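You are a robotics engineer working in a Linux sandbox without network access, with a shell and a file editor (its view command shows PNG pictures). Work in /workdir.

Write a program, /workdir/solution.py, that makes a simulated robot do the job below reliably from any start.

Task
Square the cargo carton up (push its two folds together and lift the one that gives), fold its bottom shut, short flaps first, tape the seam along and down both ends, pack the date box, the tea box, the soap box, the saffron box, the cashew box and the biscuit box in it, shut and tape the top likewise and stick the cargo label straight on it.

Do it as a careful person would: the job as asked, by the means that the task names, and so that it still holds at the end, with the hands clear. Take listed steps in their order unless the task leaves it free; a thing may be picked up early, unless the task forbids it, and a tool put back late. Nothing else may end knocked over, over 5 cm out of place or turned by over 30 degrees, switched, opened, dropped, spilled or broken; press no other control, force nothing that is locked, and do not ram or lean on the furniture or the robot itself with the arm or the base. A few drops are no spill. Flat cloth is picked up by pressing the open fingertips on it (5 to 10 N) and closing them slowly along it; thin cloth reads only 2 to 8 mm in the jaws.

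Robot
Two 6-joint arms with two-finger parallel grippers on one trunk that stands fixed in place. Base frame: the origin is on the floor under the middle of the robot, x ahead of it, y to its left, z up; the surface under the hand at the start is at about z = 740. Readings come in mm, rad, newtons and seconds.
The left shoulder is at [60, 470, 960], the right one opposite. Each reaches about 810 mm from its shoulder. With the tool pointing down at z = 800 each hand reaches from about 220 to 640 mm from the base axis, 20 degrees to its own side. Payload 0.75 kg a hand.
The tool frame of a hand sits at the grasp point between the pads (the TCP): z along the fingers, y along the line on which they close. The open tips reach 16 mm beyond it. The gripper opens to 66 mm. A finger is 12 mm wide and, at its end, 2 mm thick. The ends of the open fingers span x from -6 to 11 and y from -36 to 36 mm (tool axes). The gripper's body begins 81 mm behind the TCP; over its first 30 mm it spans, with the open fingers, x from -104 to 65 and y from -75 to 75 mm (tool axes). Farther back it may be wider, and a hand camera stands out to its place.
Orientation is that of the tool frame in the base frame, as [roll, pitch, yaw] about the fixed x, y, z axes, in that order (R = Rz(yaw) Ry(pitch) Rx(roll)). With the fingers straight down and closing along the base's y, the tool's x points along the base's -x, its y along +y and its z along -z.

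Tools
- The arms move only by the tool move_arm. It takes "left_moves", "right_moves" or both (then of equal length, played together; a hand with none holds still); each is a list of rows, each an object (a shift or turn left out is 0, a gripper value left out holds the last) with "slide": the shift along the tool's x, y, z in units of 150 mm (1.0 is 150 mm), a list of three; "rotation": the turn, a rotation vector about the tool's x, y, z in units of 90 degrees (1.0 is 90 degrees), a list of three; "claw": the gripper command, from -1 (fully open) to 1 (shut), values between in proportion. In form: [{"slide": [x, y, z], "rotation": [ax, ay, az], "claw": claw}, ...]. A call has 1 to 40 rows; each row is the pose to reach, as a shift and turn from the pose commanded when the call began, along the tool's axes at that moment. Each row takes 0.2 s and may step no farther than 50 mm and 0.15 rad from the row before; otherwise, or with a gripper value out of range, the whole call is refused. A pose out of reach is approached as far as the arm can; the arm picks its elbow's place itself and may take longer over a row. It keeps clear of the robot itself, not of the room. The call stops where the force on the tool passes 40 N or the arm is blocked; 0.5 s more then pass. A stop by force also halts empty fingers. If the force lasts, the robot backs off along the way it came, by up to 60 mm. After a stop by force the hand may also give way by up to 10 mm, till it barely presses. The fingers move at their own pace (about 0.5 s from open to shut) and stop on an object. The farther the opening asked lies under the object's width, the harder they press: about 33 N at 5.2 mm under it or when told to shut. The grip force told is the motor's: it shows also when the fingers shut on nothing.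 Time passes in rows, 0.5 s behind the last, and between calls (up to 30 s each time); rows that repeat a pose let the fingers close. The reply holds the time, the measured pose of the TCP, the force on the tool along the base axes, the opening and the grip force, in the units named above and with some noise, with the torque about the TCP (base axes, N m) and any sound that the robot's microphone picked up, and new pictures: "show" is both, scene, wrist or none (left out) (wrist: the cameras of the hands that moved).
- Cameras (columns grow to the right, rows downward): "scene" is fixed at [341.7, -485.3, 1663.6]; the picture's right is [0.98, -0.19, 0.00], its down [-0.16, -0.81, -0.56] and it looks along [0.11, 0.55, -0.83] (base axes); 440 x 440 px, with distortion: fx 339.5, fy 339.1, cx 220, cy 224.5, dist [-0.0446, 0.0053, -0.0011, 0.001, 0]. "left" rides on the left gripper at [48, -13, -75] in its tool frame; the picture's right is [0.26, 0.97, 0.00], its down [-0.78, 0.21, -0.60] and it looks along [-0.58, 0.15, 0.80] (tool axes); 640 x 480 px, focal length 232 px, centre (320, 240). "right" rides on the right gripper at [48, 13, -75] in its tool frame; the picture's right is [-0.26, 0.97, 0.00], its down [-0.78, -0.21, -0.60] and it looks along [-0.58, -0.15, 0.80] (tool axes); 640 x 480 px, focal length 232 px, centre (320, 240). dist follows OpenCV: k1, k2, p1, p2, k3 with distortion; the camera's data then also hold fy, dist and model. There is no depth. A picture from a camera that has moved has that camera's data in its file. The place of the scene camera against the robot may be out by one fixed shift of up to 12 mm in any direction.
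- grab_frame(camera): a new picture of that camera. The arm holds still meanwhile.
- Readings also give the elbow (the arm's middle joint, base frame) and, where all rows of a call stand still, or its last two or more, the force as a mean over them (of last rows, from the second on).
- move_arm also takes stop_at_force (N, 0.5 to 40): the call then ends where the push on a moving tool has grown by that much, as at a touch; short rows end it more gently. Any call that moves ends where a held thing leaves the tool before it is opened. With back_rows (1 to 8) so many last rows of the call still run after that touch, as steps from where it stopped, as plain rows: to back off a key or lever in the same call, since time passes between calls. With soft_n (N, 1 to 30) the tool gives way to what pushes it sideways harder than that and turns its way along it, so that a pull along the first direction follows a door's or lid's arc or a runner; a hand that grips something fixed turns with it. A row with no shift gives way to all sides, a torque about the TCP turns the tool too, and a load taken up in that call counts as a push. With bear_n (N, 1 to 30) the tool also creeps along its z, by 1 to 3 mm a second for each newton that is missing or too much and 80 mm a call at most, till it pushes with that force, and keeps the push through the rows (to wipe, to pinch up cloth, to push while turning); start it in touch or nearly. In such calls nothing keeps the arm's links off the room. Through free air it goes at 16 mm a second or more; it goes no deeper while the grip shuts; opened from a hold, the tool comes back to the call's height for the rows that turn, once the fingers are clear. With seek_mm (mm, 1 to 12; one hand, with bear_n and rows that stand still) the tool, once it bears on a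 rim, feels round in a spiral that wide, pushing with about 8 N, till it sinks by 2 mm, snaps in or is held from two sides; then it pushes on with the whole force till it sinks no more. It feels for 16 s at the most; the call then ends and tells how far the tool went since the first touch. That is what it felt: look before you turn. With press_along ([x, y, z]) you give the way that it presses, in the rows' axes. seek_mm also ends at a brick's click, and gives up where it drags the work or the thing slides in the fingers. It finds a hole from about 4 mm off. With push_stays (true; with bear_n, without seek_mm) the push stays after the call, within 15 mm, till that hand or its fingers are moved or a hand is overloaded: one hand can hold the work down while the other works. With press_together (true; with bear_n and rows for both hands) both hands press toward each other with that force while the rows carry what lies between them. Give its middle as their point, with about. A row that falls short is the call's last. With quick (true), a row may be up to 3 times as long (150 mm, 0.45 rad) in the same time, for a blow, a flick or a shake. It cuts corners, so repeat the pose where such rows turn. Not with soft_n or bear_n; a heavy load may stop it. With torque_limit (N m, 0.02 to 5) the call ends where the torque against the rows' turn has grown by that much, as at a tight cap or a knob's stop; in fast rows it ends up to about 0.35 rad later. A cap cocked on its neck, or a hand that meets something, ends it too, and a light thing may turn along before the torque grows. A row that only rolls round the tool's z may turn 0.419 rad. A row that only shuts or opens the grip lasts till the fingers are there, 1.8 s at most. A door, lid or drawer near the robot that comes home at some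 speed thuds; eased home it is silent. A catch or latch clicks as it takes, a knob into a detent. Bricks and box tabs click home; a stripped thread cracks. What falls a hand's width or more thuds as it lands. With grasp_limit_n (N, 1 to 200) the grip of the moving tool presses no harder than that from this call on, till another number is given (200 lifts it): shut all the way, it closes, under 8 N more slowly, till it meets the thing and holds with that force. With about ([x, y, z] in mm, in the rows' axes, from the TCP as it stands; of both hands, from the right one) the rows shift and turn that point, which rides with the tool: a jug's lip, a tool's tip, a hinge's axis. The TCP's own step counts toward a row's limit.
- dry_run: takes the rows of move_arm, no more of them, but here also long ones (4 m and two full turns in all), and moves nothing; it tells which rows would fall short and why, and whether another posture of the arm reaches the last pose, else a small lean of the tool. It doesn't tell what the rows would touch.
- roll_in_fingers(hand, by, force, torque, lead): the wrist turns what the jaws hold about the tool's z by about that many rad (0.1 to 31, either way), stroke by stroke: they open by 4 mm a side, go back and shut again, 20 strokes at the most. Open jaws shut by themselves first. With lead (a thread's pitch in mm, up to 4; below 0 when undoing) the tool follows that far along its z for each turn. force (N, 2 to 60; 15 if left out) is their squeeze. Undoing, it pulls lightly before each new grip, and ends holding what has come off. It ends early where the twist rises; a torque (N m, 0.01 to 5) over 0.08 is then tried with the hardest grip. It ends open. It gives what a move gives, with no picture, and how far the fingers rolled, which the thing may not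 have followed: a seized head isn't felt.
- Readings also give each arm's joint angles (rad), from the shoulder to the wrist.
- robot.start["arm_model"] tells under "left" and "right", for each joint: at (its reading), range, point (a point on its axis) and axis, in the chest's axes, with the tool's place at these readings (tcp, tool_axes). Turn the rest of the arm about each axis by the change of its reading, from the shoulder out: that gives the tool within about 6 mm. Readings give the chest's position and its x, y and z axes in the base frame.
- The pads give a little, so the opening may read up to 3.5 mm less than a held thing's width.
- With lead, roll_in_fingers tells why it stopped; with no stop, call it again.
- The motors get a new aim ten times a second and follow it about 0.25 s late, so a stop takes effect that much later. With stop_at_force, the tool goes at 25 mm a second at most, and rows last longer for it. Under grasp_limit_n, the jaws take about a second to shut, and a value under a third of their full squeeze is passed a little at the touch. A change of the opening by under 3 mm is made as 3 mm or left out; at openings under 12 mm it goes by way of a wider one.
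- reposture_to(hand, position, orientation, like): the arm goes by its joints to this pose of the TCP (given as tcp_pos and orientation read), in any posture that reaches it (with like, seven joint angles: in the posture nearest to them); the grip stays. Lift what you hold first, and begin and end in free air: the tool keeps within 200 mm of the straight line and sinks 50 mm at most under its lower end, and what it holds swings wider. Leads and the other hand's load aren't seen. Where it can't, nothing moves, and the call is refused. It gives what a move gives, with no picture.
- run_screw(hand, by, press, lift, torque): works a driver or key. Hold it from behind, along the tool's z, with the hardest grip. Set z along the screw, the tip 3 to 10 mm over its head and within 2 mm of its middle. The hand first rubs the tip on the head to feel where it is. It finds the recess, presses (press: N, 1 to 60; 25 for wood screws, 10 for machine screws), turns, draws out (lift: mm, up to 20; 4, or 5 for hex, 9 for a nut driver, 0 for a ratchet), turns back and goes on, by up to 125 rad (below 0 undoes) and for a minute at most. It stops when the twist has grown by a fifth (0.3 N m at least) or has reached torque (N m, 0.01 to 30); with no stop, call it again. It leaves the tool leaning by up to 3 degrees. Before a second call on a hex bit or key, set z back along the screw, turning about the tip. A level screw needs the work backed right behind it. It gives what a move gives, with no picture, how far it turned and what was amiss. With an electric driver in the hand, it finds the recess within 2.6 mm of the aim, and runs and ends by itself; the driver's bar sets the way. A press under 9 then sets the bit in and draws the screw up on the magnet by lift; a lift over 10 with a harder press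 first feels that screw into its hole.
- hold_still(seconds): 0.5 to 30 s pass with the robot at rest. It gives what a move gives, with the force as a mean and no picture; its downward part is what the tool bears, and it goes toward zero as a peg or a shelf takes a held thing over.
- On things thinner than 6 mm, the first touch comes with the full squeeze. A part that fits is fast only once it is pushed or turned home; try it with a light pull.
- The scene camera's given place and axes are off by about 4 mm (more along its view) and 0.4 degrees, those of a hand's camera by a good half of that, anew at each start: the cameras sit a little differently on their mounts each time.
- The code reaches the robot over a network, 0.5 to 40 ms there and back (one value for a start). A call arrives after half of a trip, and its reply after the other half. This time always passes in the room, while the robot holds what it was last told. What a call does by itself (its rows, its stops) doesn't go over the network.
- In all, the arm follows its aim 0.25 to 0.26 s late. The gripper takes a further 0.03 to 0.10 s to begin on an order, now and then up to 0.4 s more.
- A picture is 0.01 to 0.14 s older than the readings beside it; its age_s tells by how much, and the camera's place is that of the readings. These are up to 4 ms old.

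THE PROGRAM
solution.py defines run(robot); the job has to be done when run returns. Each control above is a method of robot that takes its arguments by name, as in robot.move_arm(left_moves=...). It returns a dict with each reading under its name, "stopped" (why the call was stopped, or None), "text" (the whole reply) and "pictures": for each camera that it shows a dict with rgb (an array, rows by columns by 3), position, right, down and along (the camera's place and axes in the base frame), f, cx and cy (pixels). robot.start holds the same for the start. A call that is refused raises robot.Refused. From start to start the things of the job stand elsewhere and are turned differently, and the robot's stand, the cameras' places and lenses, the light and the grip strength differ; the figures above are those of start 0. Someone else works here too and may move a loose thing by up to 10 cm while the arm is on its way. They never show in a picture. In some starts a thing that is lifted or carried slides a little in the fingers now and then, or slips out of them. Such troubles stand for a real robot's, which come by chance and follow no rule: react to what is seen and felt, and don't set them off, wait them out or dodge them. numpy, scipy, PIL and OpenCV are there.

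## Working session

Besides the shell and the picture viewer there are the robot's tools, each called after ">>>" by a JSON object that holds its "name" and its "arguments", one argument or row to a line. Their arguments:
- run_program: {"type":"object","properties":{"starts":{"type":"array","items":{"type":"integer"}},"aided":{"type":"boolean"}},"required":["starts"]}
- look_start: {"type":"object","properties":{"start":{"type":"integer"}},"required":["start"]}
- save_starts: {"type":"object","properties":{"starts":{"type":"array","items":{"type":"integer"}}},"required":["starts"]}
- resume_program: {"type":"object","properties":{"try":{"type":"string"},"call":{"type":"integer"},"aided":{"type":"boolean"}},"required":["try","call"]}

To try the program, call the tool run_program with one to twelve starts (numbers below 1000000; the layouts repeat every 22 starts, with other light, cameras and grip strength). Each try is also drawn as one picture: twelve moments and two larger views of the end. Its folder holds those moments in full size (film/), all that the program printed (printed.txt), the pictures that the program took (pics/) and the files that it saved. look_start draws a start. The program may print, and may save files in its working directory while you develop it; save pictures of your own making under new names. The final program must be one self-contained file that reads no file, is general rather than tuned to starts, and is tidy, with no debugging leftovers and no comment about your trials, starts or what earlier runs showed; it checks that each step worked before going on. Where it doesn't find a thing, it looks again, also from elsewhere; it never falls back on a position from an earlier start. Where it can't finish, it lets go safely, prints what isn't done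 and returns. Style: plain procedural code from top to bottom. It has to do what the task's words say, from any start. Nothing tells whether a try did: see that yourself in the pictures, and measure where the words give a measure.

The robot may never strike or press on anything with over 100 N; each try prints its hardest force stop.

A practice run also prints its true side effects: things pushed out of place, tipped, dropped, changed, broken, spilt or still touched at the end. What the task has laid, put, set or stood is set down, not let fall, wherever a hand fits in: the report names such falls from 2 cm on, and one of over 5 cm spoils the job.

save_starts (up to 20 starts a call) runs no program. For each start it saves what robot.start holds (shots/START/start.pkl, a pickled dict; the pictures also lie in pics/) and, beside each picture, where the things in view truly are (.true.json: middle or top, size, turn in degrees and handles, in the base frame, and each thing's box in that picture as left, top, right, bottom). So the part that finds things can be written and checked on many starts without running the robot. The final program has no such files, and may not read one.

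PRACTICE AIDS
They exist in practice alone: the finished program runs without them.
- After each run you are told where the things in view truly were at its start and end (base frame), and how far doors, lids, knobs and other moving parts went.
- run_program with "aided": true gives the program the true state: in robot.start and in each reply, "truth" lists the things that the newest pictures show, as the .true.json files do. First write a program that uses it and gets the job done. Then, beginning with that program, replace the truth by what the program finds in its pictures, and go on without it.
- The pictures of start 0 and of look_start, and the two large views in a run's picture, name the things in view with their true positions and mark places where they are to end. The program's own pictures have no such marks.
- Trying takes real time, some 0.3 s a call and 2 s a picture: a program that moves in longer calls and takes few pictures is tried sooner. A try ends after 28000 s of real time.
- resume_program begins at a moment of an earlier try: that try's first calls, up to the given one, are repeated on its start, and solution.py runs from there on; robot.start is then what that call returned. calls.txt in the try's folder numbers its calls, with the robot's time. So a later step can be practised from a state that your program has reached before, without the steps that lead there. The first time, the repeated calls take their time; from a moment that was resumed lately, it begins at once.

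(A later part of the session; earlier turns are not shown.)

View /workdir/v.png

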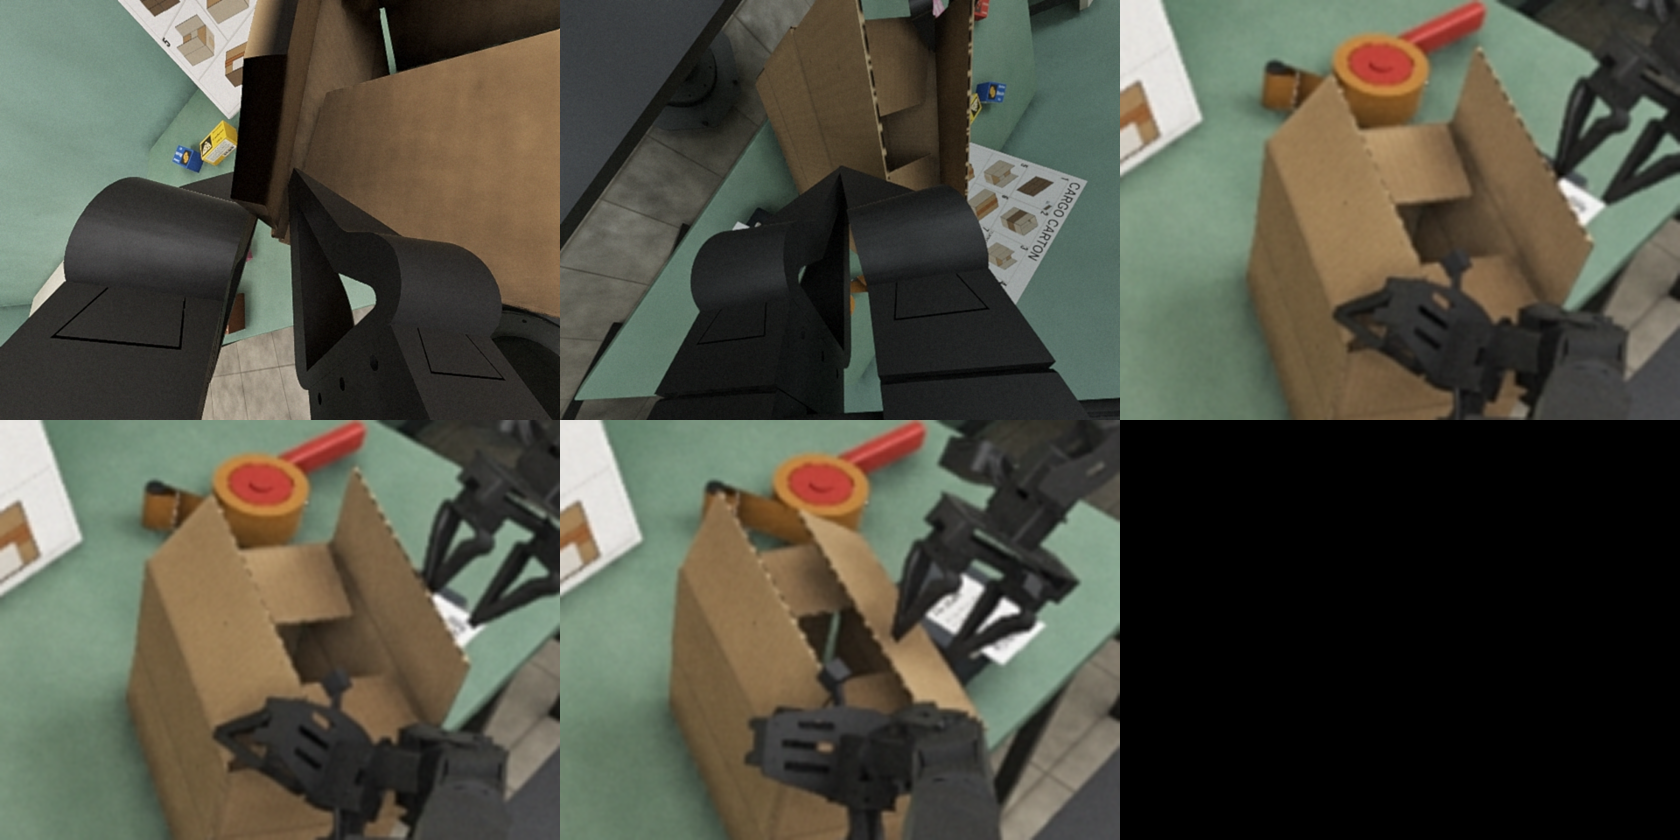

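```bash
cd /workdir; wc -l src/*.py dev/*.py; cat src/p1*.py
```

```text
   472 src/p1.py
   334 src/p2.py
   166 src/p3.py
   190 src/p4.py
   120 src/p5.py
   173 src/p6.py
   156 src/p7.py
    66 src/p8.py
    21 src/p9.py
    21 dev/camerr.py
    54 dev/dr.py
    30 dev/drstubs.py
    59 dev/dry.py
    26 dev/e1.py
    12 dev/e10.py
    20 dev/e11.py
    19 dev/e12.py
    12 dev/e13.py
    17 dev/e14.py
    13 dev/e15.py
    17 dev/e16.py
    15 dev/e17.py
    25 dev/e18.py
    20 dev/e19.py
    25 dev/e2.py
    15 dev/e20.py
     7 dev/e21.py
    13 dev/e22.py
    11 dev/e23.py
    33 dev/e24.py
    22 dev/e25.py
    12 dev/e26.py
    13 dev/e27.py
     6 dev/e28.py
     6 dev/e29.py
    26 dev/e3.py
     6 dev/e30.py
     7 dev/e31.py
     8 dev/e32.py
     7 dev/e33.py
    15 dev/e34.py
    23 dev/e35.py
    33 dev/e36.py
    13 dev/e37.py
    23 dev/e38.py
    17 dev/e39.py
    11 dev/e4.py
     8 dev/e40.py
    13 dev/e41.py
    33 dev/e42.py
    11 dev/e43.py
    10 dev/e44.py
    10 dev/e45.py
    21 dev/e46.py
     7 dev/e47.py
    29 dev/e48.py
    19 dev/e49.py
    20 dev/e5.py
    26 dev/e50.py
    20 dev/e6.py
    14 dev/e7.py
    18 dev/e8.py
    14 dev/e9.py
    30 dev/fr.py
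    22 dev/fr2.py
    39 dev/fx.py
    25 dev/fx2.py
    13 dev/fx3.py
    27 dev/fx4.py
    43 dev/gun.py
    73 dev/harness.py
    50 dev/kin.py
    11 dev/layouts.py
    43 dev/lib.py
    29 dev/lib0.py
    20 dev/margin.py
    23 dev/mont.py
   196 dev/mot.py
   171 dev/mot_old.py
    15 dev/off.py
    54 dev/probes.py
   174 dev/steps.py
    51 dev/t.py
    10 dev/t2.py
    10 dev/t3.py
    26 dev/t4.py
     9 dev/t5.py
    77 dev/truecam.py
    20 dev/up.py
    17 dev/v.py
   128 dev/vis.py
    97 dev/world.py
  4186 total
"""Sets up, packs, tapes and labels the cargo carton.

Lengths are in mm, angles in degrees, forces in N, all in the base frame unless said otherwise.
A pose is (point, axes, push): where the tool is to be and the force that it is to exert there.
A block is (middle, axes, half sizes); every thing is modelled as a list of blocks.
The carton's frame has x along the seam and z towards the flaps that are being worked on.
Its sides are numbered 0 (end at +x), 1 (long, at +y), 2 (end at -x) and 3 (long, at -y).
"""
import math

import cv2
import numpy as np
from scipy.optimize import least_squares
from scipy.spatial.transform import Rotation

HANDS = ('left', 'right')
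TABLE = 740.0
UP = np.array([0.0, 0.0, 1.0])
NO_PUSH = np.zeros(3)

LINK = {}      # the robot and its last reply
ARM = {}       # for each hand: what it was told, where it is meant to be, what it carries
CAL = {'left': np.zeros(12), 'right': np.zeros(12), 'scene': np.zeros(6)}  # joint and camera offsets
CAST = {'left': (0, 0), 'right': (0, 0), 'scene': (0, 0)}                  # colour cast of each camera
ROOM = {}      # the blocks that the arms keep clear of, by name
PLACE = {}     # x, y and heading of the loose things
CARTON = {}    # middle, axes, skew and flap angles of the carton
GUN = {}       # roller and axes of the tape gun in the right tool's frame


# ---------------------------------------------------------------- geometry

def sin(angle):
    return math.sin(math.radians(angle))


def cos(angle):
    return math.cos(math.radians(angle))


def atan2(y, x):
    return math.degrees(math.atan2(y, x))


def wrap(angle, period=360):
    return (angle + period / 2) % period - period / 2


def norm(v):
    return float(np.linalg.norm(v))


def unit(v):
    return np.asarray(v, float) / norm(v)


def rx(a):
    return np.array([[1, 0, 0], [0, cos(a), -sin(a)], [0, sin(a), cos(a)]])


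def ry(a):
    return np.array([[cos(a), 0, sin(a)], [0, 1, 0], [-sin(a), 0, cos(a)]])


def rz(a):
    return np.array([[cos(a), -sin(a), 0], [sin(a), cos(a), 0], [0, 0, 1]])


def turn(vector):
    return Rotation.from_rotvec(np.radians(vector)).as_matrix()


def turn_of(axes):
    return np.degrees(Rotation.from_matrix(axes).as_rotvec())


def heading(axes):
    return atan2(axes[1, 0], axes[0, 0])


def frame(z, x):
    """Axes with this z, and with x as near to the given one as can be."""
    z = unit(z)
    x = unit(x - z * np.dot(x, z))
    return np.column_stack([x, np.cross(z, x), z])


def tilted(azimuth, tilt, roll=0.0):
    """A tool that points down and by tilt towards the azimuth."""
    return rz(azimuth) @ ry(180 - tilt) @ rz(roll)


def at(point, axes, spot=(0, 0, 0), push=NO_PUSH):
    """The pose that puts a spot of the tool on a point."""
    return np.asarray(point, float) - axes @ np.asarray(spot, float), axes, np.asarray(push, float)


def moved(pose, shift):
    return pose[0] + shift, pose[1], NO_PUSH


def between(a, b, share):
    axes = a[1] @ turn(turn_of(a[1].T @ b[1]) * share)
    return a[0] + (b[0] - a[0]) * share, axes, a[2] + (b[2] - a[2]) * share


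def steps_between(a, b, step, swing):
    return max(1, math.ceil(max(norm(b[0] - a[0]) / step, norm(turn_of(a[1].T @ b[1])) / swing, norm(b[2] - a[2]) / 2)))


def block(middle, axes, half):
    return np.asarray(middle, float), axes, np.asarray(half, float)


def placed(blocks, place):
    """Blocks given round a point of the table, put at (x, y, heading)."""
    axes = rz(place[2])
    return [(axes @ c + [place[0], place[1], TABLE], axes @ R, half) for c, R, half in blocks]


def distances(points, blocks):
    """How far each point is from the nearest block; below zero inside."""
    c, R, half = (np.array(x) for x in zip(*blocks))
    d = np.abs(np.einsum('nbi,bij->nbj', points[:, None] - c, R)) - half
    return (np.linalg.norm(np.maximum(d, 0), axis=2) + np.minimum(d.max(2), 0)).min(1)


def need(condition, trouble):
    if not condition:
        raise RuntimeError(trouble)


# ---------------------------------------------------------------- the arms' kinematics

MIRROR = {'left': -1.0, 'right': 1.0}
SHOULDER = {'left': np.array([60.0, 470, 960]), 'right': np.array([60.0, -470, 960])}
UPPER_ARM, FOREARM, HAND = np.array([59.55, 0, 300]), 300.0, 199.7
EASY_REACH = 593.0   # from shoulder to wrist
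TIP = (2, 0, 16)
LIMITS = np.array([[-174, 174], [-103, 69], [12, 177], [-174, 174], [-104, 125], [-174, 174]])
JOINT_COST = np.array([1.5, 1.5, 1.2, 0.5, 0.7, 0.3])


def chain(hand, q):
    """Elbow, wrist, tool point and tool axes."""
    s = MIRROR[hand]
    elbow = SHOULDER[hand] + rz(s * q[0]) @ ry(q[1]) @ UPPER_ARM
    fore = rz(s * q[0]) @ ry(q[1] + q[2])
    wrist = elbow + fore[:, 2] * FOREARM
    axes = fore @ rz(s * q[3]) @ ry(q[4]) @ rz(s * q[5])
    return elbow, wrist, wrist + axes[:, 2] * HAND, axes


def forward(hand, q):
    return chain(hand, q)[2:] + (NO_PUSH,)


def eased(hand, pose):
    """The pose, leaned a little about the hand's working point if the arm would have to stretch for it."""
    pivot, wrist = pose[0] + pose[1] @ ARM[hand]['pivot'], pose[0] - pose[1][:, 2] * HAND
    excess = norm(wrist - SHOULDER[hand]) - EASY_REACH
    if excess <= 0:
        return pose
    axis = np.cross(unit(wrist - SHOULDER[hand]), wrist - pivot)
    change = turn(unit(axis) * min(math.degrees(0.88 * excess / norm(axis)), 10))
    return pivot + change @ (pose[0] - pivot), change @ pose[1], pose[2]


def postures(hand, pose):
    """All joint angles that reach a pose."""
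    s, upper, pose = MIRROR[hand], norm(UPPER_ARM), eased(hand, pose)
    w = pose[0] - pose[1][:, 2] * HAND - SHOULDER[hand]
    c = (w @ w - upper ** 2 - FOREARM ** 2) / (2 * upper * FOREARM)
    if abs(c) > 1:
        return []
    bend, crank = math.degrees(math.acos(c)), atan2(UPPER_ARM[0], UPPER_ARM[2])
    q0 = s * atan2(w[1], w[0])
    q1 = atan2(math.hypot(w[0], w[1]), w[2]) - atan2(FOREARM * sin(bend), upper + FOREARM * c) - crank
    q2 = bend + crank
    M = (rz(s * q0) @ ry(q1 + q2)).T @ pose[1]
    both = [np.array([q0, q1, q2, s * atan2(f * M[1, 2], f * M[0, 2]), f * atan2(math.hypot(M[0, 2], M[1, 2]), M[2, 2]),
                      s * atan2(f * M[2, 1], -f * M[2, 0])]) for f in (1, -1)]
    return [q for q in both if np.all(q >= LIMITS[:, 0]) and np.all(q <= LIMITS[:, 1])]


def follow(hand, q, poses):
    """The joint angles along the poses, going on from q; None if the arm cannot follow."""
    run = []
    for pose in poses:
        options = [pose[3]] if len(pose) > 3 else postures(hand, pose)
        options = [o for o in options if np.abs(o - q).max() < 80]
        if not options:
            return None
        q = min(options, key=lambda o: np.abs(o - q).sum())
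        run.append(q)
    return np.array(run)


def strain(run):
    """How far a run of joint angles gets into the straight wrist, the straight elbow or the joints' ends."""
    near_end = np.maximum(LIMITS[:, 0] + 10 - run, run - LIMITS[:, 1] + 10).max()
    return max(0, near_end) + max(0, 16 - np.abs(run[:, 4]).min()) + max(0, 28 - run[:, 2].min())


def best_run(hand, poses):
    """Cost and joint angles of the easiest way to follow the poses."""
    best = (np.inf, None)
    for q in postures(hand, poses[0]):
        run = follow(hand, q, poses)
        if run is not None:
            now = ARM[hand]['q']
            cost = np.abs(q - now) @ JOINT_COST / 60 + (q[4] * now[4] < 0) + 2 * strain(run)
            best = min(best, (cost, run), key=lambda x: x[0])
    return best


def jacobian(hand, q):
    s = MIRROR[hand]
    elbow, wrist, point, axes = chain(hand, q)
    waist = rz(s * q[0])
    fore = waist @ ry(q[1] + q[2])
    ways = [s * UP, waist[:, 1], waist[:, 1], s * fore[:, 2], (fore @ rz(s * q[3]))[:, 1], s * axes[:, 2]]
    pivots = [SHOULDER[hand], SHOULDER[hand], elbow, wrist, wrist, wrist]
    return np.column_stack([np.r_[np.cross(a, point - o) / 1000, a] for a, o in zip(ways, pivots)])


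def corrected(hand, q, point, axes, offsets):
    """Where something on the hand truly is, given where the motors put it and the joints' offsets."""
    read, true = forward(hand, q), forward(hand, q + offsets[:6])
    change = true[1] @ read[1].T
    return true[0] + change @ (point - read[0]), change @ axes


# ---------------------------------------------------------------- moving the soft arms

STIFFNESS = np.radians([90, 250, 220, 70, 70, 30])          # N m per degree
SAG = np.array([0, 0.117, 0.127, 0.57, 0.32, 0.3])          # degrees per N m of the arm's own weight
RUB = np.array([0.28, 0.12, 0.13, 0.11, 0.145, 0.28])       # degrees lost to friction
RUB_LOADED = np.array([0.03, 0.062, 0.068, 0.14, 0.05, 0])  # more of that per N m


def joints(hand):
    return np.degrees(np.delete(np.array(LINK['reply'][hand + '_joint angles'], float), 2))


def read_pose(hand):
    reply = LINK['reply']
    return at(reply[hand + '_tcp_pos'], Rotation.from_euler('xyz', reply[hand + '_orientation']).as_matrix())


def pose_of(hand):
    return at(*corrected(hand, joints(hand), *read_pose(hand)[:2], CAL[hand]))


def aim_of(hand):
    return ARM[hand]['aim']


def gap_of(hand):
    return LINK['reply'][hand + '_finger_gap']


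def resync(hand):
    """Take the measured pose as the commanded one, as the robot does after a stop."""
    ARM[hand].update(sent=read_pose(hand), aim=pose_of(hand), q=joints(hand) + CAL[hand][:6], asked=joints(hand),
                     way=np.zeros(6), lost=True, anchored=False)


def own_weight(hand, q, J):
    elbow, wrist, point, axes = chain(hand, q)
    torque = np.zeros(6)
    for where, mass, n in ((elbow, 0.92, 2), (wrist, 0.84, 3), (wrist + axes @ [-7, 0, 100], 0.9, 6)):
        weight = -9.81 * mass * UP
        torque[:n] += (J.T @ np.r_[weight, np.cross((where - point) / 1000, weight)])[:n]
    return torque


def motor_pose(hand, q, pose):
    """The command that gets the tool to a pose in spite of offsets, sag, load and friction."""
    arm, J = ARM[hand], jacobian(hand, q)
    lift = arm['weight'] * UP
    effort = J.T @ np.r_[pose[2] + lift, np.cross(pose[1] @ arm['lever'] / 1000, lift)]
    weight = own_weight(hand, q, J)
    asked = q - CAL[hand][:6] + effort / STIFFNESS - SAG * weight
    arm.update(way=np.clip(arm['way'] + (asked - arm['asked']) / 0.17, -1, 1), asked=asked, q=q, aim=pose[:3])
    return forward(hand, asked + arm['way'] * (RUB + RUB_LOADED * np.abs(weight - 0.7 * effort)))


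def anchor(hand):
    """After a move through free air, put the miss down to the commanded pose."""
    arm = ARM[hand]
    if arm['anchored']:
        return
    gain = 1.0 if arm['lost'] else 0.65
    read, meant = read_pose(hand), forward(hand, arm['q'] - CAL[hand][:6])
    arm.update(sent=at(arm['sent'][0] + gain * (read[0] - meant[0]), turn(gain * turn_of(read[1] @ meant[1].T)) @ arm['sent'][1]),
               asked=arm['asked'] + gain * (joints(hand) + CAL[hand][:6] - arm['q']), lost=False, anchored=True)


def row_for(hand, pose, gap):
    point, axes = ARM[hand]['sent'][:2]
    row = {'slide': list(axes.T @ (pose[0] - point) / 150), 'rotation': list(turn_of(axes.T @ pose[1]) / 90)}
    if gap is not None:
        row['claw'] = float(np.clip(1 - gap / 33, -1, 1))
    return row


def play(paths, gaps=None, free=False, **options):
    """Send the hands along equally long lists of poses. Returns False if the robot cut the move short."""
    count = len(next(iter(paths.values())))
    gaps = {hand: gap if isinstance(gap, list) else [gap] * count for hand, gap in {**dict.fromkeys(paths), **(gaps or {})}.items()}
    runs = {hand: follow(hand, ARM[hand]['q'], path) for hand, path in paths.items()}
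    need(all(run is not None for run in runs.values()), 'a pose is out of reach')
    rows, last = [], {hand: ARM[hand]['sent'] for hand in paths}
    for i in range(count):
        goal = {hand: motor_pose(hand, runs[hand][i], paths[hand][i]) for hand in paths}
        n = max(steps_between(last[hand], goal[hand], 49, 8.4) for hand in paths)
        rows += [(i, {hand: between(last[hand], goal[hand], (k + 1) / n) for hand in paths}) for k in range(n)]
        last = goal
    for first in range(0, len(rows), 40):
        part = rows[first:first + 40]
        moves = {hand + '_moves': [row_for(hand, row[hand], gaps[hand][i]) for i, row in part] for hand in paths}
        reply = LINK['reply'] = LINK['robot'].move_arm(**moves, **options)
        for hand in paths:
            ARM[hand].update(sent=part[-1][1][hand], anchored=False)
        if reply['stopped'] or 'out of reach' in reply['text']:
            for hand in paths:
                resync(hand)
            if 'left the tool' not in (reply['stopped'] or '') or any(len(ARM[hand]['held']) for hand in paths):
                return False
            i = part[int(reply['stopped'].split('row ')[1].split()[0]) - 1][0]
            return play({hand: paths[hand][i:] for hand in paths}, {hand: gaps[hand][i:] for hand in paths}, free, **options)
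    if free:
        for hand in paths:
            anchor(hand)
    return True


def glide_both(stations, gaps=None, step=12, free=False):
    """Move in straight lines; the hands pass each station, a dict of poses, together."""
    now = {hand: aim_of(hand) for hand in stations[0]}
    paths = {hand: [] for hand in now}
    for station in stations:
        n = max(steps_between(now[hand], station[hand], step, 5.7) for hand in now)
        for hand in now:
            paths[hand] += [between(now[hand], station[hand], (k + 1) / n) for k in range(n)]
        now = station
    return play(paths, gaps, free)


def glide(hand, *poses, gap=None, step=12, free=False):
    return glide_both([{hand: pose} for pose in poses], {hand: gap}, step, free)


def grip(hand, gap, **options):
    return play({hand: [aim_of(hand)] * 4}, {hand: gap}, **options)


def wait(seconds):
    LINK['reply'] = LINK['robot'].hold_still(seconds=seconds)


def settle(*hands):
    """Trim out what is left of the miss of hands that are in free air."""
    for _ in range(2):
        off = [hand for hand in hands if norm(pose_of(hand)[0] - aim_of(hand)[0]) > 2
               or norm(turn_of(pose_of(hand)[1].T @ aim_of(hand)[1])) > 0.6]
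        if not off:
            return
        for hand in off:
            anchor(hand)
        play({hand: [aim_of(hand)] for hand in off}, free=True)


def carry(hand, balls=(), weight=0.0, lever=(0, 0, 0), pivot=TIP):
    """Note what a hand holds: balls (x, y, z, radius) round it, its weight and its working point, in the tool's frame."""
    ARM[hand].update(held=np.array(balls, float).reshape(-1, 4), weight=weight, lever=np.array(lever, float), pivot=pivot)


# ---------------------------------------------------------------- routes clear of the room

GRIPPER = [(0, y, -95, 23) for y in (-58, -29, 0, 29, 58)] + [(-68, 0, -102, 26), (-95, 0, -108, 28), (0, 0, -130, 34),
                                                              (0, 0, -165, 34), (0, 0, -200, 36)]
FINGER = [(2, 1, 11, 6), (2, 3, -4, 9), (1, 5, -22, 13), (8, 9, -44, 14), (-7, 9, -44, 14), (13, 12, -66, 16), (-13, 12, -66, 16)]
BEAM = [block((-15, 0, 808), np.eye(3), (200, 700, 25))] + [block(SHOULDER[hand] - 70 * UP, np.eye(3), (60, 60, 70)) for hand in HANDS]


def balls_of(hand, q, gap):
    """Middles and radii of balls that cover the forearm, the hand and what it holds."""
    elbow, wrist, point, axes = chain(hand, q)
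    fingers = [(x, s * (gap / 2 + y), z, r) for s in (-1, 1) for x, y, z, r in FINGER]
    tool = np.vstack([GRIPPER, (52, 13 * MIRROR[hand], -84, 21), fingers, ARM[hand]['held']])
    forearm = elbow + np.outer(np.linspace(0, 0.88, 8), wrist - elbow)
    return np.vstack([point + tool[:, :3] @ axes.T, forearm]), np.r_[tool[:, 3], np.full(8, 38.0)]


def room_for(hand, q, gap, without=()):
    """The least distance from the arm to the room, its own stand and (unless left out) the other arm."""
    middles, radii = balls_of(hand, q, gap)
    blocks = BEAM + [b for name, thing in ROOM.items() if name not in without for b in thing]
    least = (distances(middles, blocks) - radii).min()
    other = HANDS[hand == 'left']
    if other not in without:
        others, sizes = balls_of(other, ARM[other]['q'], gap_of(other))
        least = min(least, (np.linalg.norm(middles[:, None] - others, axis=2) - radii[:, None] - sizes).min() - 10)
    return least


def joint_line(hand, q0, q1):
    """Poses along a straight line in the joints; the wrist is turned before or after it passes straight."""
    stops = [q0, q1]
    b0, b1 = q0[4] - CAL[hand][4], q1[4] - CAL[hand][4]
    if b0 * b1 < 0:
        a, b = (q0 + (q1 - q0) * np.clip((b0 - np.sign(b0) * e) / (b0 - b1), 0, 1) for e in (10, -10))
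        before, after = max(abs(b0) - 10, 1e-6), max(abs(b1) - 10, 1e-6)
        a[[3, 5]] = b[[3, 5]] = (q0 + (q1 - q0) * before / (before + after))[[3, 5]]
        straight, e = (a + b) / 2, np.sign(b0) * 3.5 * np.eye(6)[4]
        straight[4] = CAL[hand][4]
        stops = [q0, a, straight + e, straight - e, b, q1]
    path = []
    for a, b in zip(stops, stops[1:]):
        poses = [forward(hand, q) for q in np.linspace(a, b, 7)]
        length = max(max(norm(v[0] - u[0]) / 32, norm(turn_of(u[1].T @ v[1])) / 6.3) for u, v in zip(poses, poses[1:]))
        n = max(1, math.ceil(max(6 * length, np.abs(b - a).max() / 11)))
        path += [forward(hand, q) + (q,) for q in np.linspace(a, b, n + 1)[1:]]
    return path


def route(hand, goal, gap):
    """A short path to the joint angles that keeps 30 mm from everything, or as much as its ends allow."""
    start, dice = ARM[hand]['q'], np.random.default_rng(0)
    ends = [(q, room_for(hand, q, gap) - 3) for q in (start, goal)]
    best = (np.inf, None, 0)
    for attempt in range(400):
        spread = min(0.15 + attempt / 150, 1.0)
        shares = ((0.5,), (0.15, 0.85), (0.1,), (0.9,))[attempt % 4] if attempt else ()
        vias = [start + (goal - start) * f + spread * dice.normal([0, -23, 0, 0, 0, 0], [23, 17, 23, 34, 29, 29]) for f in shares]
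        if vias and strain(np.array(vias)) > 0:
            continue
        stops = [start] + vias + [goal]
        path = [pose for a, b in zip(stops, stops[1:]) for pose in joint_line(hand, a, b)]
        short = 0
        for pose in path:
            wanted = min([30] + [room + 0.9 * np.abs(pose[3] - q) @ JOINT_COST for q, room in ends])
            short = max(short, wanted - room_for(hand, pose[3], gap))
            if 10 * short + len(path) >= best[0]:
                break
        else:
            best = (10 * short + len(path), path, short)
        if best[2] == 0 and (attempt == 0 or attempt > 30):
            break
    need(best[2] < 28, 'the %s arm has no free way' % hand)
    return best[1]


def travel(hand, *poses, gap=None):
    """Go through free air to the first pose, in a posture from which the others can be followed."""
    run = best_run(hand, poses)[1]
    need(run is not None, 'a pose is out of the %s arm\'s reach' % hand)
    for _ in range(3):
        if play({hand: route(hand, run[0], max(gap or 0, gap_of(hand)))}, {hand: gap}, free=True):
            return True
        if 'left the tool' in (LINK['reply']['stopped'] or ''):
            return False
    need(norm(pose_of(hand)[0] - poses[0][0]) < 25, 'the %s arm is held up' % hand)
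    return True


def park(hand):
    travel(hand, at((300, -430 * MIRROR[hand], 1030), tilted(0, 0)))
```

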